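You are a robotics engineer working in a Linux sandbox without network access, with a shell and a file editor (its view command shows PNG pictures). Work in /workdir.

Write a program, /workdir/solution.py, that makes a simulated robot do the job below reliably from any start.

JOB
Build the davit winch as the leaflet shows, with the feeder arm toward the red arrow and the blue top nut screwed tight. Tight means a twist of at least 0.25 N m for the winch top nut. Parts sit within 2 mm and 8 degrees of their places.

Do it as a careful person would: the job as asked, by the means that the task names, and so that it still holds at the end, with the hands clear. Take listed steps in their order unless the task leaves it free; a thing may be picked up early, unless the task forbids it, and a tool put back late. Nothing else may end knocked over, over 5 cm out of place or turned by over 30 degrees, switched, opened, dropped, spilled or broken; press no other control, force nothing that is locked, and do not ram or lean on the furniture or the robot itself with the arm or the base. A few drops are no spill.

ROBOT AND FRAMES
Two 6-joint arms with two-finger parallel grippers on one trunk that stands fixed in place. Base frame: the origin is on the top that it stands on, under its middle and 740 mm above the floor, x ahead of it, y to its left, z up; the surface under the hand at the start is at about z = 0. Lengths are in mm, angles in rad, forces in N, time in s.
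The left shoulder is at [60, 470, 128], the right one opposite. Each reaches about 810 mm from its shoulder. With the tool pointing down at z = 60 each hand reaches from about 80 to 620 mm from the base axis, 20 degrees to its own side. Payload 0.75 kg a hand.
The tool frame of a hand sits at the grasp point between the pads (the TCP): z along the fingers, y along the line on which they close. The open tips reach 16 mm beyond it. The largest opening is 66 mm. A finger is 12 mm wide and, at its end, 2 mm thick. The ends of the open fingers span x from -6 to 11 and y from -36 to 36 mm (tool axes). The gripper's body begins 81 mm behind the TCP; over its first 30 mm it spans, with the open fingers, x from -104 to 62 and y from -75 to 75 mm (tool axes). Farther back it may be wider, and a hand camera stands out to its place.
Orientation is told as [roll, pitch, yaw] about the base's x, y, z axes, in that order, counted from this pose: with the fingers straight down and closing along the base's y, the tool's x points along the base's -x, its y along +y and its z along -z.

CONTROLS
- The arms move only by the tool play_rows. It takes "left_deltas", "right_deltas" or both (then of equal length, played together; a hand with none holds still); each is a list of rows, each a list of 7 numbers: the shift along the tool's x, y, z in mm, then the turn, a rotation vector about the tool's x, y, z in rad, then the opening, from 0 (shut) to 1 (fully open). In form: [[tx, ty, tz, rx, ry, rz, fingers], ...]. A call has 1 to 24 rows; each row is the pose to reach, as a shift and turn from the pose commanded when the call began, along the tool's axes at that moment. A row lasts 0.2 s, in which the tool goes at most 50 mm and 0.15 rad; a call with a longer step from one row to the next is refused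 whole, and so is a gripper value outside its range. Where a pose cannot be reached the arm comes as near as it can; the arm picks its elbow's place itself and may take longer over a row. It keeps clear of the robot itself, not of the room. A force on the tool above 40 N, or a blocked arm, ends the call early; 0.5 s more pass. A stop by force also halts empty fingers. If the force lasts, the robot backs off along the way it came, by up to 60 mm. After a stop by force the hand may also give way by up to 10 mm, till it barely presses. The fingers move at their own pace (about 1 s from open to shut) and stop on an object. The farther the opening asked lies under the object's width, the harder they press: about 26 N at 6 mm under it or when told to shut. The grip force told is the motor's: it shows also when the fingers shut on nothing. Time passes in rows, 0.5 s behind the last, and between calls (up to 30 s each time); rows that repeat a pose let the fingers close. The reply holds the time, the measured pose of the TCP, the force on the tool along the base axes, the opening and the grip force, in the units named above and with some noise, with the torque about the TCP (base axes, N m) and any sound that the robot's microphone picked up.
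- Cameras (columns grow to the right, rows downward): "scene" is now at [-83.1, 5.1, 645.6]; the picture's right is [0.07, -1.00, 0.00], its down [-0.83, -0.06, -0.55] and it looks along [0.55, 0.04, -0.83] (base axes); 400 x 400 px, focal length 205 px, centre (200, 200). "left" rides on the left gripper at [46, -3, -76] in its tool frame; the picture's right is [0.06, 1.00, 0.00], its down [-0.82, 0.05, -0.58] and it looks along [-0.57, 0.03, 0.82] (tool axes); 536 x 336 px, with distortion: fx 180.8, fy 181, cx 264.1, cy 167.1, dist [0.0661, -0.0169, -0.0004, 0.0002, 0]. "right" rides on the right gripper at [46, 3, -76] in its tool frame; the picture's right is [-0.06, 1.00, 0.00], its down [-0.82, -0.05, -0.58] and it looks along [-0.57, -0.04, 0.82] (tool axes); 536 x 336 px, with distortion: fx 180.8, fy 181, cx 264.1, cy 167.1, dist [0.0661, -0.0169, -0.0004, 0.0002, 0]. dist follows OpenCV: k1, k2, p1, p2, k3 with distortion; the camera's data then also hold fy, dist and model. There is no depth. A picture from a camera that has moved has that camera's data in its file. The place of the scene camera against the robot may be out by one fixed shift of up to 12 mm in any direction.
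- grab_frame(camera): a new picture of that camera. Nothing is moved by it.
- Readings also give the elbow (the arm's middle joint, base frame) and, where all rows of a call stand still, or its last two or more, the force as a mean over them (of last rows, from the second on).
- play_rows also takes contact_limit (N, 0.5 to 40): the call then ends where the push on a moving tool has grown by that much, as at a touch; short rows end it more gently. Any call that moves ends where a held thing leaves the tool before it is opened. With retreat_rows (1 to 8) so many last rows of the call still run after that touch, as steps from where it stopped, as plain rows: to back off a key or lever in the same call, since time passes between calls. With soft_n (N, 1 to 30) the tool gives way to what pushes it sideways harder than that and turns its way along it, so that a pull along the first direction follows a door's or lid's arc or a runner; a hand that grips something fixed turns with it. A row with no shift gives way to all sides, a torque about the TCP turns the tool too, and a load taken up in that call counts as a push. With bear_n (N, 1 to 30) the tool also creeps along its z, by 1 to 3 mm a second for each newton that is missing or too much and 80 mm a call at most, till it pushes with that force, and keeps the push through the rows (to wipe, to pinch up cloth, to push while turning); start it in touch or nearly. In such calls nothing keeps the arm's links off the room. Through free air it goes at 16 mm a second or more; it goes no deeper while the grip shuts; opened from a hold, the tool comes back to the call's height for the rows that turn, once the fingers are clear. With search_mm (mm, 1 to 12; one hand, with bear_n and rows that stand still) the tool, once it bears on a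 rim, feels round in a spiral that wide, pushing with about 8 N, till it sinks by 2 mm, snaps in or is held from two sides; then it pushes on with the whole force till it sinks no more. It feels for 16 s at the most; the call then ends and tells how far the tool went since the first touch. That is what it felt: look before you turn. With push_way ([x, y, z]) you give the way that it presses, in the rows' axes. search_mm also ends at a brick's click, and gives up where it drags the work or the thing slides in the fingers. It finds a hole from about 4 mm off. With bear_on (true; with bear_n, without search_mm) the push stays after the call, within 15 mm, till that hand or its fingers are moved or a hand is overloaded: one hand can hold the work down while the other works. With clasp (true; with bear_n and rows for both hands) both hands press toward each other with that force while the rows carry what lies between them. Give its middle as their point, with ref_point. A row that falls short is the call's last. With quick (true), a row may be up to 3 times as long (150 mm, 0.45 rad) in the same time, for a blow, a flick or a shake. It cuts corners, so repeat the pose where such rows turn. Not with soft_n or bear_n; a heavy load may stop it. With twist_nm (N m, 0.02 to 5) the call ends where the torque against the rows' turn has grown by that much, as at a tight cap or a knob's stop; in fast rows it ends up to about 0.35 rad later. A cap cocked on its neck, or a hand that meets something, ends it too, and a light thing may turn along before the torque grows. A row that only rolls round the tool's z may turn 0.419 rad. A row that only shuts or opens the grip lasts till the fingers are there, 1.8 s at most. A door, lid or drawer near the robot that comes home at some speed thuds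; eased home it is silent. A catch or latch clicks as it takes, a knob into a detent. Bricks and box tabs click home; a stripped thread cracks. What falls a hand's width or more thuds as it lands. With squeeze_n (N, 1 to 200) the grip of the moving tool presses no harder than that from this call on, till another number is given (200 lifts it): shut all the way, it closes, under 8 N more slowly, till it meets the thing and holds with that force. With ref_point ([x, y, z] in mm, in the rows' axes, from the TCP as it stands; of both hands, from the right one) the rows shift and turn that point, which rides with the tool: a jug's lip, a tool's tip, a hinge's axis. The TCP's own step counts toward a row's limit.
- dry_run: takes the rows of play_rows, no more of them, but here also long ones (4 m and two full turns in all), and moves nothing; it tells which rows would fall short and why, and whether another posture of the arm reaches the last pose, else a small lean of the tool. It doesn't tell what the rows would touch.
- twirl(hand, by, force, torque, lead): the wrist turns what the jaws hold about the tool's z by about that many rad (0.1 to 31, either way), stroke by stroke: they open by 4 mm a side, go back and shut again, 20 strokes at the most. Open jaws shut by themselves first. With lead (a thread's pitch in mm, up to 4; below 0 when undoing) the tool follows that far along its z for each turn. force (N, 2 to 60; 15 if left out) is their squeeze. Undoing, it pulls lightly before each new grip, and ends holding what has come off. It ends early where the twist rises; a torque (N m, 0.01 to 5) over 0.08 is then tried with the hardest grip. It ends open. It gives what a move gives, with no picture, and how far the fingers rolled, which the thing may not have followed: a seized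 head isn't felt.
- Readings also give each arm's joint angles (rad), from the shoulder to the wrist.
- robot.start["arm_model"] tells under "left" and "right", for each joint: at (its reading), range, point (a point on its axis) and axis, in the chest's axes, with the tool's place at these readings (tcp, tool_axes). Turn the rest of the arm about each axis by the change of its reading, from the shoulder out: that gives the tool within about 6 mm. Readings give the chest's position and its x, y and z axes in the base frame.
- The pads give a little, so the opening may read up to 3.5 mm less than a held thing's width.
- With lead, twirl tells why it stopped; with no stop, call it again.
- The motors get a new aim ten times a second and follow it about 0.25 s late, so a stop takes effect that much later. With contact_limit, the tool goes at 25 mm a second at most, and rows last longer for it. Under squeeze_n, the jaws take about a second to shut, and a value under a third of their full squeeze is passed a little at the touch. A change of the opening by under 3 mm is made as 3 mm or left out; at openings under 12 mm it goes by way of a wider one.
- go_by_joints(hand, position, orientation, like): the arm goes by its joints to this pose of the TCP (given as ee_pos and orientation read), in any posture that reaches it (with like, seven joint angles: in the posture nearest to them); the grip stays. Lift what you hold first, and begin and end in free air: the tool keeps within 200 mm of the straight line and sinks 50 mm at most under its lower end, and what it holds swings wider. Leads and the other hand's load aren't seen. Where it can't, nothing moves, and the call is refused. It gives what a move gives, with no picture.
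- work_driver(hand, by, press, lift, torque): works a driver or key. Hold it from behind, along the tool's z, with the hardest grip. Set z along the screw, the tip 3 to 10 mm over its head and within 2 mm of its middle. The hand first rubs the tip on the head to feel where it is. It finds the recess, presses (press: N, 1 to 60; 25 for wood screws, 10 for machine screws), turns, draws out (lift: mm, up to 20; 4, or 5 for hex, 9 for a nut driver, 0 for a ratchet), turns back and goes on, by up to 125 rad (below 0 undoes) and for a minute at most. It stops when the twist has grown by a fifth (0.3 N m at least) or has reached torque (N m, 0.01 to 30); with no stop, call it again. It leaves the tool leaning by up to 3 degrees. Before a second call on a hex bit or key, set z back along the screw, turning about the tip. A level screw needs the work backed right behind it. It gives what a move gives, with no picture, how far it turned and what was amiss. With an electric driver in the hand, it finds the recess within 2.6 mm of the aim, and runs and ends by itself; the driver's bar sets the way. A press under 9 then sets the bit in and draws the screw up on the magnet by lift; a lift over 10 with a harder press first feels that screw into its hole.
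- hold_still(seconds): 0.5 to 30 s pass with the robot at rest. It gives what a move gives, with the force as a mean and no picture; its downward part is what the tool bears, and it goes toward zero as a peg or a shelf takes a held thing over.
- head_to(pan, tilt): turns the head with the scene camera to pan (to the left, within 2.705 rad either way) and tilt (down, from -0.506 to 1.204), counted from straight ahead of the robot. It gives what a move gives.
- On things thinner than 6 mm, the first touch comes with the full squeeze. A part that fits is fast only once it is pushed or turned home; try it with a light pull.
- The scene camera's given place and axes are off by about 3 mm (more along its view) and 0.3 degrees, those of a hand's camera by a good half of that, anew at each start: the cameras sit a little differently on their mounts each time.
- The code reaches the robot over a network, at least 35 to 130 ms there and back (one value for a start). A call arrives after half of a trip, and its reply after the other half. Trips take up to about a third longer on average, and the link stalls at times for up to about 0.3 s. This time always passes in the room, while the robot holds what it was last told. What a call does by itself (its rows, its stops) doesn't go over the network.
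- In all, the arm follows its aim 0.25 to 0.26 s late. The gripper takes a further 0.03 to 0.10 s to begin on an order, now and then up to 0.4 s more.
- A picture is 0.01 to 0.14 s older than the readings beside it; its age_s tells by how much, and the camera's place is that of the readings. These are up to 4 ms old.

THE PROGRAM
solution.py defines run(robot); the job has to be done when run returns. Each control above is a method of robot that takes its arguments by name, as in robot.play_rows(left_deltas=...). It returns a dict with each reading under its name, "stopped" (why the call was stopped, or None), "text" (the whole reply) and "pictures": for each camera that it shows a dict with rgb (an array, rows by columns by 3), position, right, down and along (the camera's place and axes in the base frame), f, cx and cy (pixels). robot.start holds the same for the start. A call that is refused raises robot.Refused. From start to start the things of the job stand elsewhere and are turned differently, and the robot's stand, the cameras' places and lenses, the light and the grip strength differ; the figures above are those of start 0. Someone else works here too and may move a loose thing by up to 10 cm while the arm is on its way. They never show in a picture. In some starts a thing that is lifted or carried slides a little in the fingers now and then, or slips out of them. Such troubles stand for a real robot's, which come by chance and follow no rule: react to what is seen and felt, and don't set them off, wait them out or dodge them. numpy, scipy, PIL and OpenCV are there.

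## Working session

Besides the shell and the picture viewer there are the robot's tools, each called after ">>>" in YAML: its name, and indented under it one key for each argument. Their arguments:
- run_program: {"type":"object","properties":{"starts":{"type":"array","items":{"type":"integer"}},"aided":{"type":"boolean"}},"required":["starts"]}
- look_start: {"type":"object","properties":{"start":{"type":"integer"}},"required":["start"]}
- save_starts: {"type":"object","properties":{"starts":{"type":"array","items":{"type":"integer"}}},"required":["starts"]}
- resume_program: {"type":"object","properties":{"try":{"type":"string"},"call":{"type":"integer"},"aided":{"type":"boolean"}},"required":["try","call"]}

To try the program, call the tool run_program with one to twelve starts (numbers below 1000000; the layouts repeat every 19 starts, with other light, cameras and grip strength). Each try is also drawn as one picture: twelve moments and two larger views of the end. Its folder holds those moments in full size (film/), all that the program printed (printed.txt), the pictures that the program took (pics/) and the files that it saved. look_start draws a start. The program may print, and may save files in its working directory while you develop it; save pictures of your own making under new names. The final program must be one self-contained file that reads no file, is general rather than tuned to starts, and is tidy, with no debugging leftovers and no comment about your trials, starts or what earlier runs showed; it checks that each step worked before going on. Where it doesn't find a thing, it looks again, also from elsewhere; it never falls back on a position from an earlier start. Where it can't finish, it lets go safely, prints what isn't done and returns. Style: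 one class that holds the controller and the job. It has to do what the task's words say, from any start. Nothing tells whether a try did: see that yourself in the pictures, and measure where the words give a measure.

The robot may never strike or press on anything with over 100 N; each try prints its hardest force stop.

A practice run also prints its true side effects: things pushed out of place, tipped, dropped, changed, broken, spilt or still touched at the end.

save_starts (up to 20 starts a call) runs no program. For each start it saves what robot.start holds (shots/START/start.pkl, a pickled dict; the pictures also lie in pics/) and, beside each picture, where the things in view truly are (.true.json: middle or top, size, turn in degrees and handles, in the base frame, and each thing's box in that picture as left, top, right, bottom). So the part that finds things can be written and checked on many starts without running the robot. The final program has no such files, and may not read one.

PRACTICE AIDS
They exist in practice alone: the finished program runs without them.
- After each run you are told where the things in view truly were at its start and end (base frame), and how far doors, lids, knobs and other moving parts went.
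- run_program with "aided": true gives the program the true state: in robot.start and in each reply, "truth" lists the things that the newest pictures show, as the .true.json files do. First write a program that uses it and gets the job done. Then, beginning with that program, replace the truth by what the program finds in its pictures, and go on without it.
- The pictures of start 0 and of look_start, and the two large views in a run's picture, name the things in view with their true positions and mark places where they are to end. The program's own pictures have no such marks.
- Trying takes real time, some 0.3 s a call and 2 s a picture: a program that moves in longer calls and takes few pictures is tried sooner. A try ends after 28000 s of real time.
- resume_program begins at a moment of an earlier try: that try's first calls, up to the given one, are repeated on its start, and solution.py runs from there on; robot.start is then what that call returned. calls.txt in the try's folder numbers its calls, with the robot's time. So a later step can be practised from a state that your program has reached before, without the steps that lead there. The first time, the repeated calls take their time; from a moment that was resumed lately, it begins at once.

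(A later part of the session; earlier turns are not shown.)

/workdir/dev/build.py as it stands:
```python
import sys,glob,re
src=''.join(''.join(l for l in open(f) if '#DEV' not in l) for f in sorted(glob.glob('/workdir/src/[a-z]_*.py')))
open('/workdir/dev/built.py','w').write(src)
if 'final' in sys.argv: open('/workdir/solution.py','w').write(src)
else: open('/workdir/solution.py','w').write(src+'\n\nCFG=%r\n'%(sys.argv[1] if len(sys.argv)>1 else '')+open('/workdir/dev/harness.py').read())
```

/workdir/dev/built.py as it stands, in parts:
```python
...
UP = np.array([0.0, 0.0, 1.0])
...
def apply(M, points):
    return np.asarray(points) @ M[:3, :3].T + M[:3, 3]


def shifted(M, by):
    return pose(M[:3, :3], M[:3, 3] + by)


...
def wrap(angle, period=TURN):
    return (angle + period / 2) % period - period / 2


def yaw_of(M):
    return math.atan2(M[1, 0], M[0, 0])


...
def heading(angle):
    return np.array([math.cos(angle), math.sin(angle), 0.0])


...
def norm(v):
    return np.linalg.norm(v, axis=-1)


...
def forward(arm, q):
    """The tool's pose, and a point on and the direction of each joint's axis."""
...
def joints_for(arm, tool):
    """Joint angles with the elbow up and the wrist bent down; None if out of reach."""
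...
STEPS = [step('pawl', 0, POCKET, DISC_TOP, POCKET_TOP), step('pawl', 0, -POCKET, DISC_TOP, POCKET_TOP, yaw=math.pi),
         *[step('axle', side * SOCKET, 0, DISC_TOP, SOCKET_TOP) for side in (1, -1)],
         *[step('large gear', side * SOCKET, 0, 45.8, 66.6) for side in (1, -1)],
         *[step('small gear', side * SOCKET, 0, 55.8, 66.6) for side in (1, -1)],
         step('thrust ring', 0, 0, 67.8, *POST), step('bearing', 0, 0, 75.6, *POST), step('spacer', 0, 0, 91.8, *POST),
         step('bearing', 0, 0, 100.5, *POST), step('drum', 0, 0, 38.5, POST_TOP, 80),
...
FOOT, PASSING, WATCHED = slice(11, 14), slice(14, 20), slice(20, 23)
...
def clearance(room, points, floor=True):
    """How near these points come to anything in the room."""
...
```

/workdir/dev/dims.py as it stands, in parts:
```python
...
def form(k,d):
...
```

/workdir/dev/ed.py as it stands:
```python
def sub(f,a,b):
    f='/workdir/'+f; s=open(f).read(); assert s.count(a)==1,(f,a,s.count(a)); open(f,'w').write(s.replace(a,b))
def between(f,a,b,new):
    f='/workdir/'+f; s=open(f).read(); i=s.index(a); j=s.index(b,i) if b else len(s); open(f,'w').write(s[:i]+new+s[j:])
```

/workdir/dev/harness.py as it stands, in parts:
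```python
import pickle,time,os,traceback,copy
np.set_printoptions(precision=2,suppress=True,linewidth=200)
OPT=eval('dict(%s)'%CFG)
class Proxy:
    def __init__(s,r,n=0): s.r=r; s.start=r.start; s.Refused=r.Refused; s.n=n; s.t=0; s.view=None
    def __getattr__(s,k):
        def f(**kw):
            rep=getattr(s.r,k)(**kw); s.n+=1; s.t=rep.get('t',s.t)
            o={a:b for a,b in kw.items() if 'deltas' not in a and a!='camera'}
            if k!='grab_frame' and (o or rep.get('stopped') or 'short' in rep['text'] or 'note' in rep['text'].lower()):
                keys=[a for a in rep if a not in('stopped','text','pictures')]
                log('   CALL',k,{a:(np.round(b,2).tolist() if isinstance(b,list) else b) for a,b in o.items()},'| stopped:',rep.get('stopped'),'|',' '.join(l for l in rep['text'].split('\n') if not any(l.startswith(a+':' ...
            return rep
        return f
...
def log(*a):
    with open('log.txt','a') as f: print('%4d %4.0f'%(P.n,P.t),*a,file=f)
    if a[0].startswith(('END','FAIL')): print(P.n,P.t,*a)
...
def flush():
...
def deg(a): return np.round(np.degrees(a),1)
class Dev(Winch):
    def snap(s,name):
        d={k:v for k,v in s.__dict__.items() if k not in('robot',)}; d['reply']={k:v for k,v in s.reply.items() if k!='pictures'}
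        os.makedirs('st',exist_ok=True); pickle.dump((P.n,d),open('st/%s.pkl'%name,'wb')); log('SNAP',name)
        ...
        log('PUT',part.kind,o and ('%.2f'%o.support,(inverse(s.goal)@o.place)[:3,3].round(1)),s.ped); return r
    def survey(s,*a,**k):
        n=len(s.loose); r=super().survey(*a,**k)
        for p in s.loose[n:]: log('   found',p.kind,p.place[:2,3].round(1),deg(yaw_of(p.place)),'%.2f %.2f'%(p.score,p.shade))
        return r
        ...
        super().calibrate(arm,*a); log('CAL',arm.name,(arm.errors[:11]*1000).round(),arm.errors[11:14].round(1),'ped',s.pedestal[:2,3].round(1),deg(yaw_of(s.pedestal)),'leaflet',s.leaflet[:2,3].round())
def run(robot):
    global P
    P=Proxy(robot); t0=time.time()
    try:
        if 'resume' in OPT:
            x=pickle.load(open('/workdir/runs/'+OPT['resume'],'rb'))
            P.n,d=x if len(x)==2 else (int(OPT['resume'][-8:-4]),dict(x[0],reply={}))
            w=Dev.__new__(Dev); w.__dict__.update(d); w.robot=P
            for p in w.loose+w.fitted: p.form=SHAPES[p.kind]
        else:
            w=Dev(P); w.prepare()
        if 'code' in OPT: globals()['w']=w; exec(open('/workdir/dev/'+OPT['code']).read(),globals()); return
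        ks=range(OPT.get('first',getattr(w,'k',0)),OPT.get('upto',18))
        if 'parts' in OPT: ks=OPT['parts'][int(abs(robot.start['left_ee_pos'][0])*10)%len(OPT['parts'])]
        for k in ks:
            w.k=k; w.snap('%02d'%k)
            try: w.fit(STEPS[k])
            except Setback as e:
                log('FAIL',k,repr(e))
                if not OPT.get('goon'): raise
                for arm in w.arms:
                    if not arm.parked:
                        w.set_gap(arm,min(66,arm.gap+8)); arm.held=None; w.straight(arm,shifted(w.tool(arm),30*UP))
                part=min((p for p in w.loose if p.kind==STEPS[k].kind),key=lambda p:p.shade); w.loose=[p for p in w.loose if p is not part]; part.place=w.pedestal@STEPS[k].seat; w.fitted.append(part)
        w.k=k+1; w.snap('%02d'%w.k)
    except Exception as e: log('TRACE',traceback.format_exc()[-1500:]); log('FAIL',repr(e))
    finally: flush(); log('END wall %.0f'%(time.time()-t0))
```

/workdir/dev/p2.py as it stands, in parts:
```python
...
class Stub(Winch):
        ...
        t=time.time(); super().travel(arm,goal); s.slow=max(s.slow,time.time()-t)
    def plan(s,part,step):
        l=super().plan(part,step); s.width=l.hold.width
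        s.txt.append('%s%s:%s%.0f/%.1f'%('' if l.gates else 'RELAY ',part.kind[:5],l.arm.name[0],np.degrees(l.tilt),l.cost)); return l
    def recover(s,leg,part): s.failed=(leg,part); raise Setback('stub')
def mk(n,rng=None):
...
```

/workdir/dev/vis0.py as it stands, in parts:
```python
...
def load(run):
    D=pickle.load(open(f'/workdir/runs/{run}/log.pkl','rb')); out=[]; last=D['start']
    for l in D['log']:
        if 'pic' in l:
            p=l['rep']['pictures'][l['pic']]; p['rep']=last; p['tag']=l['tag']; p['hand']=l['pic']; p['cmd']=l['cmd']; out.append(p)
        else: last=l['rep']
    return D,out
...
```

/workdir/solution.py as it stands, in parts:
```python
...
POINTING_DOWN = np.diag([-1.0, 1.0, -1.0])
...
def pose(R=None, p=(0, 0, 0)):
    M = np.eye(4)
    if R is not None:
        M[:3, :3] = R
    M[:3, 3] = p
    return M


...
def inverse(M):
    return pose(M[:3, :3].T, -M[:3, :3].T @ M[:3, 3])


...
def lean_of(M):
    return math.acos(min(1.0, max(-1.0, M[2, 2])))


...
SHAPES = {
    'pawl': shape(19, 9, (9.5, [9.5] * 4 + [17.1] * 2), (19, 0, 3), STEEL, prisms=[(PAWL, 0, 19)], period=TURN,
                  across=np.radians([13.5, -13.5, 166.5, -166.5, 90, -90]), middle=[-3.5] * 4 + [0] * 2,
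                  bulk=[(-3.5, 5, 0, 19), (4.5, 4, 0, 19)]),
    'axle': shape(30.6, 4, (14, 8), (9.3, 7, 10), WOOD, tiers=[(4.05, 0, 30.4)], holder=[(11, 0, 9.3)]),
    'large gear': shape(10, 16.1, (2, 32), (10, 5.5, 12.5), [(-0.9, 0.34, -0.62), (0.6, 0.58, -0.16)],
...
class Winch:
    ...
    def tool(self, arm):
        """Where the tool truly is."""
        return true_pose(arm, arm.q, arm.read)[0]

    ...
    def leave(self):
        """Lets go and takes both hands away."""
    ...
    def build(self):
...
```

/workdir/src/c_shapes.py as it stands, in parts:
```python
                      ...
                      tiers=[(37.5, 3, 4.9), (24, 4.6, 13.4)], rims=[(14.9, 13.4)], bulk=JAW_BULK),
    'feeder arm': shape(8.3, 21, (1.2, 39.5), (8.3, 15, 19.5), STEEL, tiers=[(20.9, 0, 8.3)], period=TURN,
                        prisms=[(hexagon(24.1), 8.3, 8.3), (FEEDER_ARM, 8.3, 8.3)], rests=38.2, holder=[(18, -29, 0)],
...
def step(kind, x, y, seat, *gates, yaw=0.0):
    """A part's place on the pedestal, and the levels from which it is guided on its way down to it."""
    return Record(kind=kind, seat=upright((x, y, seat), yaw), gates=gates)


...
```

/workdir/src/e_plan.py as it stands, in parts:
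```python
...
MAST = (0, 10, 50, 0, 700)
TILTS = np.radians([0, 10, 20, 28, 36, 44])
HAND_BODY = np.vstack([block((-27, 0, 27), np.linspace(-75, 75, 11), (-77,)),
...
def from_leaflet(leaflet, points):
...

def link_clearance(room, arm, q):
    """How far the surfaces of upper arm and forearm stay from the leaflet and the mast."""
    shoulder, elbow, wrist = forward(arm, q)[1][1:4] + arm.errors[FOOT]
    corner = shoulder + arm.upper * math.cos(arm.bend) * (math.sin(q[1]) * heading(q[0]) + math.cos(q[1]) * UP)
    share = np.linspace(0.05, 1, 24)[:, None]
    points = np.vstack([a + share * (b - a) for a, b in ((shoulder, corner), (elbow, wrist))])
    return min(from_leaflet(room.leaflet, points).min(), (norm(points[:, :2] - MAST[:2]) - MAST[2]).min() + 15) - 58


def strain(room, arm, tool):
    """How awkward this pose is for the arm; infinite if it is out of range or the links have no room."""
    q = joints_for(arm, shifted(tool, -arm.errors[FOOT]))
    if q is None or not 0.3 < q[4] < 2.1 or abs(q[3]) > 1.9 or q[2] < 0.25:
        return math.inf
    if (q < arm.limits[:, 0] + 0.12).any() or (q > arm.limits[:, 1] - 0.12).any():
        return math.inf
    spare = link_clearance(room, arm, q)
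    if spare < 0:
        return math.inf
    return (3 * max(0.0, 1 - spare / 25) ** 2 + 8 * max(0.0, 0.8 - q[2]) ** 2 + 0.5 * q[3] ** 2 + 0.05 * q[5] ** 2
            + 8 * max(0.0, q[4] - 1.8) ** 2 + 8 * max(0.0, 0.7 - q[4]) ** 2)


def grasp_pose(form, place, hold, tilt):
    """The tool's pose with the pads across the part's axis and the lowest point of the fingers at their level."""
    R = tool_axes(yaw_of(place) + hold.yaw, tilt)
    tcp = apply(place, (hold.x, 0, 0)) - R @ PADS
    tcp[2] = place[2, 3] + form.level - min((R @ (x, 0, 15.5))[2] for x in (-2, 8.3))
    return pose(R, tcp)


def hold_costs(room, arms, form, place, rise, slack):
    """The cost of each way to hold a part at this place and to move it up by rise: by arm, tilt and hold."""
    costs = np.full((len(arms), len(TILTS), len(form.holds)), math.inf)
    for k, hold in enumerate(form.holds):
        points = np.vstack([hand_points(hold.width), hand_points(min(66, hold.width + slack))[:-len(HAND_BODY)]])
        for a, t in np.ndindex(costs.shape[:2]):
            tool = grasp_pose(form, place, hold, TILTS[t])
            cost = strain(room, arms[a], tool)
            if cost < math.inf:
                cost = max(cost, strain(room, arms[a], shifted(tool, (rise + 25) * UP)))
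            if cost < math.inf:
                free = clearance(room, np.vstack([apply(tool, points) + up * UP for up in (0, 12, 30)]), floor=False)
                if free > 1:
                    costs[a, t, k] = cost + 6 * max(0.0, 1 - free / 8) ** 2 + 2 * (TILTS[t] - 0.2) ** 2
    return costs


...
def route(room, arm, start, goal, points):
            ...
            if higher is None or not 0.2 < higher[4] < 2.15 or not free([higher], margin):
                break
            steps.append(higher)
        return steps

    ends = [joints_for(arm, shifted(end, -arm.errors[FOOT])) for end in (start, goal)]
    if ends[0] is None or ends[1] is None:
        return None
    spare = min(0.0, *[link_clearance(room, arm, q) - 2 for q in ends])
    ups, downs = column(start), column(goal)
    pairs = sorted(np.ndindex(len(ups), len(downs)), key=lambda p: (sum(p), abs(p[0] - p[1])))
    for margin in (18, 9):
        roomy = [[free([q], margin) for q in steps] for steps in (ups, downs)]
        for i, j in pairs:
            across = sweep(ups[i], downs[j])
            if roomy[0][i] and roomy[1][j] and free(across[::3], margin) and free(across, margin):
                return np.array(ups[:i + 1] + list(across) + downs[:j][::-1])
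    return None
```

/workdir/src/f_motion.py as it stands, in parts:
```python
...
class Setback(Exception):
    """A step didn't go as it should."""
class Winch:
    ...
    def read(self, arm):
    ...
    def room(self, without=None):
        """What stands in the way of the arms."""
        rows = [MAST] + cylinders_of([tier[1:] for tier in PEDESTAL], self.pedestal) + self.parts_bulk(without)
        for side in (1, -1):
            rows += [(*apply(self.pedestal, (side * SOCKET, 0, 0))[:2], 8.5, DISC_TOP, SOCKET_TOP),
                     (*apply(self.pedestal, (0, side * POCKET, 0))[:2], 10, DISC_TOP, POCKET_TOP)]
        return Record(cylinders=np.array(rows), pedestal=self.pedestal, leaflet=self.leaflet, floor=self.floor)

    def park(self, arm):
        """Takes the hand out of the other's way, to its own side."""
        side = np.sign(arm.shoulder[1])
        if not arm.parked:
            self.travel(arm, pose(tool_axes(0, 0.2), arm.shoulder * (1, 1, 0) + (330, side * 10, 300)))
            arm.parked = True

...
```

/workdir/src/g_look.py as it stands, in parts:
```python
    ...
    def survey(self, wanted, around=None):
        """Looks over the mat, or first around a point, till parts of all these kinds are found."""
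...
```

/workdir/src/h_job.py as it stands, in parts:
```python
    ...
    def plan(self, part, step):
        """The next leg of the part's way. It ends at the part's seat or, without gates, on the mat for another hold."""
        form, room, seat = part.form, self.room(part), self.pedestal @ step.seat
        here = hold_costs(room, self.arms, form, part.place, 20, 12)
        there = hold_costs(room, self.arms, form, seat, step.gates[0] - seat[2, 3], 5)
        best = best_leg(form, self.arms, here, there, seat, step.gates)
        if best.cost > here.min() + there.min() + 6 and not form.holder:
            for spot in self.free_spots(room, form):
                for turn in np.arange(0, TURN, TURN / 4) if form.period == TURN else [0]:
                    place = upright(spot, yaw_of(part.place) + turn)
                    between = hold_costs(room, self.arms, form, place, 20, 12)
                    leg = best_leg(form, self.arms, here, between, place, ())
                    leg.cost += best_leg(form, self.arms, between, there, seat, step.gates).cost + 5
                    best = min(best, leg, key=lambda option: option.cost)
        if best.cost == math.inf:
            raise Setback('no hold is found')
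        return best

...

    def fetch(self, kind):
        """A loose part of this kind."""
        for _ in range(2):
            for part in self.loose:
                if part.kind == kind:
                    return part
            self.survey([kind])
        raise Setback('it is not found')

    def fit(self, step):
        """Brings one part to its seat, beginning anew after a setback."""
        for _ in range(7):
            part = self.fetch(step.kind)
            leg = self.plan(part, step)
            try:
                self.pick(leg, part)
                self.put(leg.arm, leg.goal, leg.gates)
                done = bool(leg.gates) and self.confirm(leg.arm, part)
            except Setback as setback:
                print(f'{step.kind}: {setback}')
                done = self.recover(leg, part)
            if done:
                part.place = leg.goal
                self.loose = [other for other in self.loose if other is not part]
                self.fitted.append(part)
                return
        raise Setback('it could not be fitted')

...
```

```bash
cd /workdir/dev; python3 - <<'E'
from ed import *
e='src/e_plan.py'; h='src/h_job.py'
sub(e,"[0, 10, 20, 28, 36, 44]","[0, 10, 20, 28, 36, 44, 51]")
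between(e,"def link_clearance","def strain",'''def link_clearance(room, arm, q):
    """How far the surfaces of upper arm and forearm stay from the leaflet and the mast."""
    _, points, axes = forward(arm, q)
    shoulder, elbow, wrist = points[1:4] + arm.errors[FOOT]
    corner = shoulder + arm.upper * math.cos(arm.bend) * (math.sin(q[1]) * heading(q[0]) + math.cos(q[1]) * UP)
    share = np.linspace(0.1, 1, 24)[:, None]
    points = np.vstack([a + share * (b - a) + side * width * axes[1] for side in (-1, 0, 1)
                        for a, b, width in ((shoulder, corner, 50), (elbow, wrist, 30))])
    return min(from_leaflet(room.leaflet, points).min(), (norm(points[:, :2] - MAST[:2]) - MAST[2]).min()) - 24


''')
sub(e,"    if spare < 0:","    if spare < -8:")
sub(e,"(3 * max(0.0, 1 - spare / 25) ** 2","(8 * max(0.0, 1 - spare / 25) ** 2")
sub(e,"spare = min(0.0, *[","spare = min(10.0, *[")
sub(e,"""                    costs[a, t, k] = cost + 6 * max(0.0, 1 - free / 8) ** 2 + 2 * (TILTS[t] - 0.2) ** 2
""","""                    blind = max(0.0, TILTS[t] - 1.05 + (place[2, 3] + form.level) / 300)
                    costs[a, t, k] = cost + 6 * max(0.0, 1 - free / 8) ** 2 + 2 * (TILTS[t] - 0.2) ** 2 + 30 * blind
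""")
sub(e,'''    """The cost of each way to hold a part at this place and to move it up by rise: by arm, tilt and hold."""''','''    """The cost of each way to hold a part at this place and to move it up by rise: by arm, tilt and hold.

    It grows as the arm is strained, the fingers are short of room, or the camera can't see the ground.
    """''')
sub('src/c_shapes.py',"(1.2, 39.5)","(2.2, 39.5)")
sub(h,"""        if best.cost == math.inf:
            raise Setback('no hold is found')
        return best""","""        best.part = part
        return best""")
between(h,"    def fetch(","            try:\n                self.pick",'''    def next_leg(self, step):
        """The best move for any loose part of the step's kind."""
        for _ in range(2):
            if not any(part.kind == step.kind for part in self.loose):
                self.survey([step.kind])
        legs = [self.plan(part, step) for part in self.loose if part.kind == step.kind]
        if not any(leg.cost < math.inf for leg in legs):
            raise Setback('no hold is found' if legs else 'it is not found')
        return min(legs, key=lambda leg: leg.cost)

    def fit(self, step):
        """Brings one part to its seat, beginning anew after a setback."""
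        for _ in range(7):
            leg = self.next_leg(step)
            part = leg.part
''')
s=open('p2.py').read()
s=s.replace("def plan(s,part,step):\n        l=super().plan(part,step);","def next_leg(s,step):\n        l=super().next_leg(step); part=l.part;")
s=s.replace("l.arm.name[0],np.degrees(l.tilt),l.cost))","l.arm.name[0],np.degrees(l.tilt),l.cost)+('(%.0f)'%k if k<20 else ''))").replace("s.width=l.hold.width\n","s.width=l.hold.width; k=link_clearance(s.room(),l.arm,joints_for(l.arm,shifted(grasp_pose(part.form,part.place,l.hold,l.tilt),-l.arm.errors[FOOT])))\n")
open('p2.py','w').write(s)
E
python3 build.py; (timeout 550 python3 p2.py 0 1 2 3 4 5 6 > /tmp/a.txt &  timeout 550 python3 p2.py 7 8 9 11 13 14 15 16 > /tmp/b.txt; wait); cat /tmp/a.txt /tmp/b.txt
```

```text
bearing: no free way
0 [195. 258.] link 11 dist 53 slow 0.7 t 57 pawl:r36/5.0 RELAY pawl:r10/9.6 pawl:r36/4.6 axle:l20/1.2 axle:r20/1.2 large:l28/0.8 large:r28/0.7 small:l36/7.2(11) small:r20/3.8 thrus:l20/0.7 beari:l10/1.8 FAIL stub
1 [150. 258.] link 1 dist 92 slow 1.0 t 88 pawl:r36/5.0 RELAY pawl:r10/9.6 pawl:r36/4.6 axle:l28/1.5 axle:r20/1.2 large:l36/2.4(17) large:r28/0.7 RELAY small:r10/10.2 small:l36/5.2 small:r20/3.8 thrus:r28/1.0 beari:l20/1.9 space:r28/4.1 beari:l20/2.4 drum:l10/0.0 black:l28/1.2(19) grey :l36/4.7(12) feede:l20/4.1 spind:l10/3.3 RELAY top n:l44/16.5(1) top n:l28/0.4 stroke left 4.4
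2 [143. 242.] link 4 dist 92 slow 0.7 t 87 pawl:r36/5.0 RELAY pawl:r10/9.6 pawl:r36/4.6 axle:l28/1.5 axle:r20/1.2 large:l36/2.0(19) large:r28/0.7 RELAY small:r10/9.3 small:l28/4.3 small:r20/3.8 thrus:r28/1.0 beari:l20/1.9 space:r28/4.1 beari:l20/2.4 drum:l10/0.0 black:l28/0.9 grey :l36/3.9(15) feede:l20/4.1 spind:l10/3.3 RELAY top n:l44/14.6(4) top n:l20/0.1 stroke left 4.4
spacer: no free way
3 [132. 238.] link 10 dist 59 slow 0.5 t 65 pawl:r36/5.0 RELAY pawl:r10/9.6 pawl:r36/4.6 axle:l28/2.5(16) axle:r20/1.2 large:l36/4.4(10) large:r28/0.7 RELAY small:r10/10.4 small:l36/5.4(19) small:r20/3.8 thrus:r28/1.0 beari:l20/2.1 space:r28/4.1 FAIL stub
4 [203. 280.] link 13 dist 82 slow 0.5 t 78 pawl:r36/5.0 RELAY pawl:r10/9.6 pawl:r36/4.6 axle:l28/1.5 axle:r20/1.2 large:l36/1.5 large:r28/0.7 small:l44/7.8(14) small:r20/3.8 thrus:r28/1.0 beari:l10/1.8 space:l28/3.8 beari:l20/2.2 drum:l10/0.0 black:l28/0.7 grey :l36/2.6 feede:l10/3.9 spind:l10/3.3 RELAY top n:l44/10.7(13) top n:l28/0.3 stroke left 4.4
bearing: no free way
5 [174. 279.] link 15 dist 54 slow 0.4 t 58 pawl:r36/5.0 RELAY pawl:r10/9.6 pawl:r36/4.6 axle:l28/1.5 axle:r20/1.2 large:l36/2.7(15) large:r28/0.7 RELAY small:r10/10.4 small:l36/5.3 small:r20/3.8 thrus:r28/1.0 beari:l10/1.8 FAIL stub
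bearing: no free way
6 [153. 248.] link 14 dist 64 slow 0.5 t 71 pawl:r36/5.0 RELAY pawl:r10/9.6 pawl:r36/4.6 axle:l28/1.8 axle:r20/1.2 large:l36/3.1(14) large:r28/0.7 RELAY small:r10/9.4 small:l28/4.4 small:r20/3.8 thrus:r28/1.0 beari:l20/1.9 space:r28/4.1 beari:l10/2.3 FAIL stub
bearing: no free way
7 [162. 260.] link 11 dist 63 slow 0.5 t 64 pawl:r36/5.0 RELAY pawl:r10/9.6 pawl:r36/4.6 axle:l28/1.5 axle:r20/1.2 large:l36/1.8 large:r28/0.7 small:l44/8.9(11) small:r20/3.8 thrus:r28/1.0 beari:l20/1.9 space:r28/4.1 beari:l10/2.3 FAIL stub
bearing: no free way
8 [153. 260.] link 11 dist 63 slow 0.5 t 64 pawl:r36/5.0 RELAY pawl:r10/9.6 pawl:r36/4.6 axle:l28/1.5 axle:r20/1.2 large:l36/1.7 large:r28/0.7 small:l44/8.8(11) small:r20/3.8 thrus:r28/1.0 beari:l20/1.9 space:r28/4.1 beari:l20/2.6 FAIL stub
9 [166. 230.] link 10 dist 89 slow 1.0 t 87 pawl:r36/5.0 RELAY pawl:r10/9.6 pawl:r36/4.6 axle:l28/1.5 axle:r20/1.2 large:l36/1.5 large:r28/0.7 small:l36/7.8(10) small:r20/3.8 thrus:r28/1.0 beari:l10/1.8 space:r28/4.1 beari:l20/2.2 drum:l10/0.0 black:l28/0.7 grey :l36/2.6 feede:l10/3.9 spind:l10/3.3 RELAY top n:l44/10.9(11) top n:l20/0.2 stroke left 4.4
11 [136. 250.] link -8 dist 93 slow 0.9 t 97 pawl:r36/5.0 RELAY pawl:r10/9.6 pawl:r36/4.6 axle:l36/2.7 axle:r20/1.2 large:l36/5.1(8) large:r28/0.7 RELAY small:r10/10.6 small:l36/5.6(20) small:r20/3.8 thrus:r28/1.0 beari:l20/2.3(19) space:r28/4.1 beari:r28/2.8 drum:l10/0.0 black:l36/1.8 grey :l36/7.9(5) feede:l20/4.1 spind:l10/3.3 RELAY top n:l44/23.4(-8) top n:l20/0.1 stroke left 4.4
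13 [194. 270.] link 10 dist 88 slow 0.6 t 83 pawl:r36/5.0 RELAY pawl:r10/9.6 pawl:r36/4.6 axle:l20/1.4 axle:r20/1.2 large:l28/1.2(18) large:r28/0.7 small:l36/7.5(10) small:r20/3.8 thrus:l20/1.0 beari:l10/1.8 space:r28/4.1 beari:l20/2.2 drum:l10/0.0 black:l28/0.7 grey :l36/2.5 feede:l10/3.9 spind:l10/3.3 RELAY top n:l44/10.2(14) top n:l28/0.3 stroke left 4.4
bearing: no free way
14 [214. 293.] link 11 dist 53 slow 0.6 t 59 pawl:r36/5.0 RELAY pawl:r10/9.6 pawl:r36/4.6 axle:l28/1.5 axle:r20/1.2 large:l36/1.6 large:r28/0.7 small:l44/8.7(11) small:r20/3.8 thrus:r28/1.0 beari:l10/1.8 FAIL stub
bearing: no free way
15 [174. 265.] link 13 dist 52 slow 0.6 t 50 pawl:r36/5.0 RELAY pawl:r10/9.6 pawl:r36/4.6 axle:l28/1.5 axle:r20/1.2 large:l36/1.6 large:r28/0.7 small:l44/8.2(13) small:r20/3.8 thrus:r28/1.0 beari:l10/1.8 FAIL stub
```

```bash
cd /workdir/dev; cat > p4.py <<'E'
from p2 import *
np.set_printoptions(precision=0,suppress=True,linewidth=200)
w=mk(11); a=w.arms[0]; part=w.loose[-1]; room=w.room(part); print(w.leaflet[:2,3],np.degrees(yaw_of(w.leaflet)),np.degrees([wrap(h.yaw+math.pi/4) for h in part.form.holds]))
for t in (36,44,51,58):
    row=[]
    for y in range(-60,21,5):
        T=grasp_pose(part.form,part.place,Record(yaw=math.radians(y-45),x=0),math.radians(t)); q=joints_for(a,T)
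        row.append(np.nan if q is None else link_clearance(room,a,q))
        if y==-20: q0=q
    print(t,np.array(row),q0.round(2).tolist())
w=mk(0,np.random.default_rng(0))
for a in w.arms: w.park(a)
w.loose=[p for p in w.loose if p.kind not in('pawl','axle','small gear','large gear','thrust ring')]
_r=built.route
def r2(room,arm,s,g,pts):
    p=_r(room,arm,s,g,pts)
    if p is None:
        for e in(s,g):
            q=joints_for(arm,shifted(e,-arm.errors[FOOT])); print('end',e[:3,3],np.degrees(q),'link',link_clearance(room,arm,q),[round(clearance(room,apply(shifted(e,z*UP),pts))) for z in range(0,301,30)])
    return p
built.route=r2
try:
    for st in STEPS[9:12]: w.fit(st)
except Setback: print(w.txt)
E
python3 p4.py
```

```text
[144. 250.] 49.32013504885325 [ 161. -169. -139. -109.  -79.  -49.  -19.   11.   41.   71.  101.  131.]
36 [-31. -31. -25. -22. -21. -20. -19. -18. -17. -18. -19. -20. -21. -23. -30. -29. -29.] [-0.36, 0.8, 1.12, 0.01, 0.59, -0.01]
44 [-27. -22. -22. -18. -14. -11.  -9.  -8.  -8.  -8.  -9. -12. -15. -19. -21. -24. -30.] [-0.36, 0.75, 1.29, 0.01, 0.34, -0.02]
51 [-23. -23. -19. -14. -10.  -7.  -5.  -4.  -3.  -4.  -5.  -7. -11. -15. -20. -21. -27.] [-0.36, 0.73, 1.4, 0.05, 0.12, -0.05]
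58 [-24. -24. -18. -13. -10.  -6.  -4.  -3.  -3.  -3.  -5.  -7. -10. -15. -20. -21. -26.] [-0.36, 0.72, 1.49, 3.07, 0.09, -3.07]
end [390. 480. 300.] [  3. -12.  90.  -1.  90.   3.] link 112.82015728708066 [40, 40, 40, 40, 40, 40, 40, 40, 40, 40, 40]
end [126. -37.  81.] [-81.  27.  81.  -4.  63.  25.] link 27.231010475286965 [9, 9, 9, 9, 9, 9, 9, 9, 9, 9, 9]
bearing: no free way
['beari:l10/0.6']
```

View /workdir/runs/014_start4/film/10_329s.png

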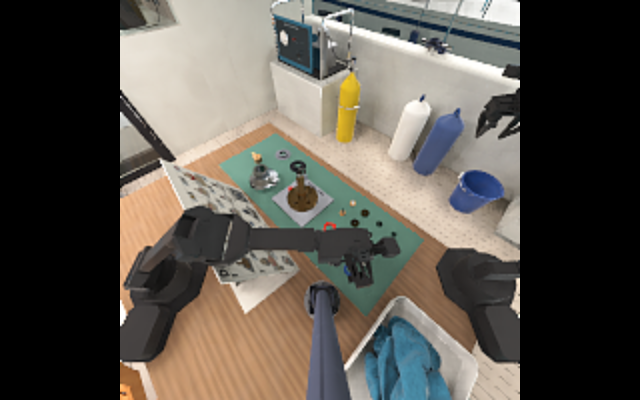

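```bash
cd /workdir/dev; python3 - <<'E'
from ed import *
e='src/e_plan.py'; h='src/h_job.py'
sub(e,"[0, 10, 20, 28, 36, 44, 51]","[0, 10, 20, 28, 36, 44]")
sub(e,"spare < -8","spare < -16")
sub(e,"def link_clearance",'''def from_mast(points):
    return (norm(points[:, :2] - MAST[:2]) - MAST[2]).min()


def link_clearance''')
sub(e,"(norm(points[:, :2] - MAST[:2]) - MAST[2]).min()) - 24","from_mast(points)) - 24")
between(e,"                    blind = max(","    return costs",'''                    blind = max(0.0, TILTS[t] - 1.05 + (place[2, 3] + form.level) / 300)
                    costs[a, t, k] = (cost + 6 * max(0.0, 1 - free / 8) ** 2 + 2 * (TILTS[t] - 0.2) ** 2 + 30 * blind
                                      + 8 * max(0.0, 1 - from_mast(apply(tool, points)) / 35) ** 2)
''')
sub(e,"for margin in (18, 9):","for margin in (18, 9, 3):")
E
python3 build.py; (timeout 570 python3 p2.py 0 3 5 6 7 11 > /tmp/a.txt &  timeout 570 python3 p2.py 8 14 15 16 2 > /tmp/b.txt; wait); cat /tmp/a.txt /tmp/b.txt | sed 's/pawl:r36.5.0 RELAY pawl:r10.9.6 pawl:r36.4.6//'
```

```text
0 [195. 258.] link 7 dist 87 slow 0.5 t 70  axle:l20/1.2 axle:r20/1.2 large:l28/0.8 large:r28/0.7 small:l36/7.2(11) small:r20/3.8 thrus:l20/0.7 beari:l20/1.9 space:r28/4.1 beari:r28/2.9 drum:l10/0.0 black:l28/0.7 grey :l28/1.9(15) feede:l10/3.9 spind:l10/3.3 top n:l36/8.7(7) stroke left 4.4
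3 [132. 238.] link -6 dist 91 slow 1.0 t 69  axle:l28/2.5(16) axle:r20/1.2 large:l36/4.4(10) large:r28/0.7 RELAY small:r10/10.4 small:l36/5.4(19) small:r20/3.8 thrus:r28/1.0 beari:l20/2.1 space:r28/4.1 beari:r28/3.2 drum:l10/0.0 black:l36/1.7 grey :l36/7.1(6) feede:l20/4.1 spind:l10/3.3 RELAY top n:l44/22.4(-6) top n:l20/0.1 stroke left 4.4
5 [174. 279.] link 0 dist 93 slow 0.8 t 73  axle:l28/1.5 axle:r20/1.2 large:l36/2.7(15) large:r28/0.7 RELAY small:r10/10.4 small:l36/5.3 small:r20/3.8 thrus:r28/1.0 beari:l20/1.9 space:r28/4.1 beari:l0/2.8 drum:l10/0.0 black:l28/1.5(17) grey :l36/5.0(11) feede:l20/4.1 spind:l10/3.3 RELAY top n:l44/16.7(0) top n:l28/0.4 stroke left 4.4
6 [153. 248.] link -3 dist 97 slow 0.8 t 80  axle:l28/1.8 axle:r20/1.2 large:l36/3.1(14) large:r28/0.7 RELAY small:r10/9.4 small:l28/4.4 small:r20/3.8 thrus:r28/1.0 beari:l20/1.9 space:r28/4.1 beari:r28/2.9 drum:l10/0.0 black:l36/1.6 grey :l36/5.7(9) feede:l20/4.1 spind:l10/3.3 RELAY top n:l44/19.6(-3) top n:r28/0.8 stroke left 4.4
7 [162. 260.] link 5 dist 90 slow 0.8 t 69  axle:l28/1.5 axle:r20/1.2 large:l36/1.8 large:r28/0.7 small:l44/8.9(11) small:r20/3.8 thrus:r28/1.0 beari:l20/1.9 space:r28/4.1 beari:r28/2.9 drum:l10/0.0 black:l28/0.8 grey :l36/3.5(16) feede:l10/4.1 spind:l10/3.3 RELAY top n:l44/13.8(5) top n:l20/0.1 stroke left 4.4
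11 [136. 250.] link -8 dist 93 slow 0.8 t 73  axle:l36/2.7 axle:r20/1.2 large:l36/5.1(8) large:r28/0.7 RELAY small:r10/10.6 small:l36/5.6(20) small:r20/3.8 thrus:r28/1.0 beari:l20/2.3(19) space:r28/4.1 beari:r28/3.2 drum:l10/0.0 black:l36/1.8 grey :l36/7.9(5) feede:l20/4.1 spind:l10/3.3 RELAY top n:l44/23.4(-8) top n:l20/0.1 stroke left 4.4
8 [153. 260.] link 6 dist 90 slow 0.5 t 70  axle:l28/1.5 axle:r20/1.2 large:l36/1.7 large:r28/0.7 small:l44/8.8(11) small:r20/3.8 thrus:r28/1.0 beari:l20/1.9 space:r28/4.1 beari:r28/3.1 drum:l10/0.0 black:l28/0.8 grey :l36/3.3(18) feede:l10/3.9 spind:l10/3.3 RELAY top n:l44/13.8(6) top n:l28/0.6 stroke left 4.4
14 [214. 293.] link 10 dist 98 slow 0.6 t 72  axle:l28/1.5 axle:r20/1.2 large:l36/1.6 large:r28/0.7 small:l44/8.7(11) small:r20/3.8 thrus:r28/1.0 beari:l20/1.9 space:r28/4.1 beari:l0/2.8 drum:l10/0.0 black:l28/0.7 grey :l36/2.9 feede:l10/3.9 spind:l10/3.3 RELAY top n:l44/12.2(10) top n:r28/0.8 stroke left 4.4
15 [174. 265.] link 7 dist 91 slow 0.7 t 66  axle:l28/1.5 axle:r20/1.2 large:l36/1.6 large:r28/0.7 small:l44/8.2(13) small:r20/3.8 thrus:r28/1.0 beari:l20/1.9 space:l28/4.0 beari:r28/2.9 drum:l10/0.0 black:l28/0.7 grey :l36/3.1(19) feede:l10/3.9 spind:l10/3.3 RELAY top n:l44/13.6(7) top n:r28/0.8 stroke left 4.4
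16 [160. 261.] link 5 dist 95 slow 0.7 t 86  axle:l28/1.5 axle:r20/1.2 large:l36/2.0(19) large:r28/0.7 RELAY small:r10/9.1 small:l28/4.1 small:r20/3.8 thrus:r28/1.0 beari:l20/1.9 space:r28/4.1 beari:r28/2.9 drum:l10/0.0 black:l28/1.1 grey :l36/3.9(15) feede:l20/4.1 spind:l10/3.3 RELAY top n:l44/14.6(5) top n:r28/0.8 stroke left 4.4
2 [143. 242.] link 4 dist 91 slow 1.0 t 69  axle:l28/1.5 axle:r20/1.2 large:l36/2.0(19) large:r28/0.7 RELAY small:r10/9.3 small:l28/4.3 small:r20/3.8 thrus:r28/1.0 beari:l20/1.9 space:r28/4.1 beari:r28/3.1 drum:l10/0.0 black:l28/0.9 grey :l36/3.9(15) feede:l20/4.1 spind:l10/3.3 RELAY top n:l44/14.6(4) top n:l20/0.1 stroke left 4.4
```

```bash
cd /workdir; df -h . | tail -1; du -sh runs/014_start4/* | tr '\n' ' '; ls runs/014_start4/pics | head -5; ls runs/014_start4/pics | wc -l; ls runs/014_start4/vw | wc -l; cd dev; python3 - <<'E'
from ed import *
f='dev/harness.py'
sub(f,"            if k!='grab_frame' and (o or","            if k=='go_by_joints': log('   regain',kw['hand'],np.round(np.array(rep[kw['hand']+'_ee_pos'])-kw['position'],1),rep['stopped'] or '')\n            elif k!='grab_frame' and (o or")
sub(f,"""            rep=getattr(s.r,k)(**kw); s.n+=1;""","""            try: rep=getattr(s.r,k)(**kw)
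            except s.Refused as e: log('REFUSED',k,str(e)[:300]); raise
            s.press=max(s.press,float(str(rep.get('hardest press of base, trunk or arm so far','0')).split()[0]))
            if s.press>s.told: s.told=s.press; log('PRESS',s.press)
            for a in rep:
                if 'sound' in a or 'heard' in a or 'micro' in a: log('SOUND',a,rep[a])
            s.n+=1;""")
sub(f,"class Proxy:\n","class Proxy:\n    press=told=0\n")
between(f,"    def plan(s","    def survey(s",'''    def next_leg(s,step):
        t=time.time(); l=super().next_leg(step); part=l.part; s.goal=l.goal
        k=link_clearance(s.room(),l.arm,joints_for(l.arm,shifted(grasp_pose(part.form,part.place,l.hold,l.tilt),-l.arm.errors[FOOT])))
        log('PLAN',part.kind,l.arm.name,'cost %.1f link %.0f tilt'%(l.cost,k),deg(l.tilt),'yaw',deg(wrap(yaw_of(part.place)+l.hold.yaw)),deg(wrap(yaw_of(l.goal)+l.hold.yaw)),'from',part.place[:2,3].round(),'to',l.goal[:3,3].round(),'%.1fs'%(time.time()-t)); return l
    def put(s,arm,goal,*a,**k):
        s.goal=goal; return super().put(arm,goal,*a,**k)
    def seen_at(s,arm,part,place):
        r=super().seen_at(arm,part,place); m=P.view.marks[-1]
        log('SEEN' if r else 'UNSEEN',part.kind,'%.2f/%d'%(m[2],m[4]),(inverse(place)@P.view.camera@m[0])[:3,3].round(1),s.ped); return r
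    def recover(s,leg,part):
        log('SETBACK',part.kind,sys.exc_info()[1]); s.snap('r%04d'%P.n); r=super().recover(leg,part); log('RECOVERED',r); return r
    def roll(s,arm,angle,*a,**k):
        q=arm.q[5]; r=super().roll(arm,angle,*a,**k)
        log('   roll %.2f did %.2f'%(angle,arm.q[5]-q),r,'tip',((s.tool(arm)-s.pedestal)[:3,3]-15.5*UP).round(1),'lean',deg(lean_of(s.tool(arm)@pose(POINTING_DOWN))),'twist %.2f'%s.twist(arm),'gap',arm.gap); return r
    def pull_tight(s,arm,idle):
        s.tw=[]; r=super().pull_tight(arm,idle); log('TIGHT',r,np.round(s.tw,2),'gap',arm.gap); return r
    tw=[]
    def twist(s,arm):
        t=super().twist(arm); s.tw.append(t); return t
    def tighten(s,nut):
        s.k=18; s.snap('18'); super().tighten(nut)
    def fit(s,step):
        s.k=[st is step for st in STEPS].index(True); s.snap('%02d'%s.k); super().fit(step)
''')
sub(f,"'%.2f %.2f'%(p.score,p.shade))","'%.2f'%p.score)")
sub(f,"import pickle,","import sys,pickle,")
between(f,"def run(robot):",None,'''def run(robot):
    global P
    P=Proxy(robot); t0=time.time()
    try:
        if 'resume' in OPT:
            x=pickle.load(open('/workdir/runs/'+OPT['resume'],'rb'))
            P.n,d=x if len(x)==2 else (int(OPT['resume'][-8:-4]),dict(x[0],reply={}))
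            w=Dev.__new__(Dev); w.__dict__.update(d); w.robot=P
            for p in w.loose+w.fitted: p.form=SHAPES[p.kind]
            if 'code' in OPT: globals()['w']=w; exec(open('/workdir/dev/'+OPT['code']).read(),globals()); return
            for k in range(OPT.get('first',w.k),OPT.get('upto',18)): w.fit(STEPS[k])
            if OPT.get('upto',18)==18: w.tighten(w.fitted[-1])
            w.leave()
        else: Dev(P).build()
    except Exception as e: log('TRACE',traceback.format_exc()[-1500:]); log('FAIL',repr(e))
    finally: flush(); log('END wall %.0f'%(time.time()-t0))
''')
E
python3 build.py "draw=0"; python3 -m pyflakes ../solution.py 2>/dev/null | head; python3 -c "import ast;ast.parse(open('/workdir/solution.py').read())"
```

```text
/dev/vda        252G  2.6G   79G   4% /
8.0K	runs/014_start4/calls.txt 2.8M	runs/014_start4/film 1.4M	runs/014_start4/film.png 128K	runs/014_start4/lags.pkl 28K	runs/014_start4/log.txt 13M	runs/014_start4/ov 23M	runs/014_start4/pics 4.0K	runs/014_start4/printed.txt 80K	runs/014_start4/solution.py 212K	runs/014_start4/st 51M	runs/014_start4/vw 000_left.json
000_left.png
000_right.json
000_right.png
000_scene.json
190
91
```

```bash
cd /workdir; ls; ls runs; wc -l src/*; cat dev/build.py; cat dev/sum.sh dev/lg.sh
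```

```text
dev
pics
runs
shots
solution.py
src
start0
002_start1
003_start9
004_start9
005_start9
006_start4
007_start4
008_start14
008_start3
008_start5
009_start0
010_start0
011_start0
012_start0
013_start0
014_start0
014_start1
014_start14
014_start3
014_start4
014_start8
015_start4
016_start4
017_start4
018_start4
  150 src/a_geometry.py
  181 src/b_vision.py
  169 src/c_shapes.py
  261 src/d_find.py
  191 src/e_plan.py
  177 src/f_motion.py
  250 src/g_look.py
  329 src/h_job.py
 1708 total
import sys,glob,re
src=''.join(''.join(l for l in open(f) if '#DEV' not in l) for f in sorted(glob.glob('/workdir/src/[a-z]_*.py')))
open('/workdir/dev/built.py','w').write(src)
if 'final' in sys.argv: open('/workdir/solution.py','w').write(src)
else: open('/workdir/solution.py','w').write(src+'\n\nCFG=%r\n'%(sys.argv[1] if len(sys.argv)>1 else '')+open('/workdir/dev/harness.py').read())
#!/bin/bash
W=${W:-150} /workdir/dev/lg.sh $1 ${2:-0} ${3:-9999} | grep -v ' part [01]\|found\|watch\|nudge\|travel\|straight\| gap \|SNAP\| ped [0n].*odd.*\]$\|ped none 0.00$' 
#!/bin/bash
# lg.sh run from to
awk -v a=${2:-0} -v b=${3:-99999} '$1+0>=a && $1+0<=b || $1+0==0' /workdir/runs/$1/log.txt | sed 's/  */ /g; s/\[ /[/g; s/ \]/]/g; s/\. /  /g; s/\.\]/]/g; s/  */ /g; s/-0\([] ]\)/0\1/g; s/; the commanded pose is now the measured one//; s/CALL play_rows//; s/.push_way.: [^]]*\],*//; s/stopped: stopped in row//' | cut -c1-${W:-190}
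```

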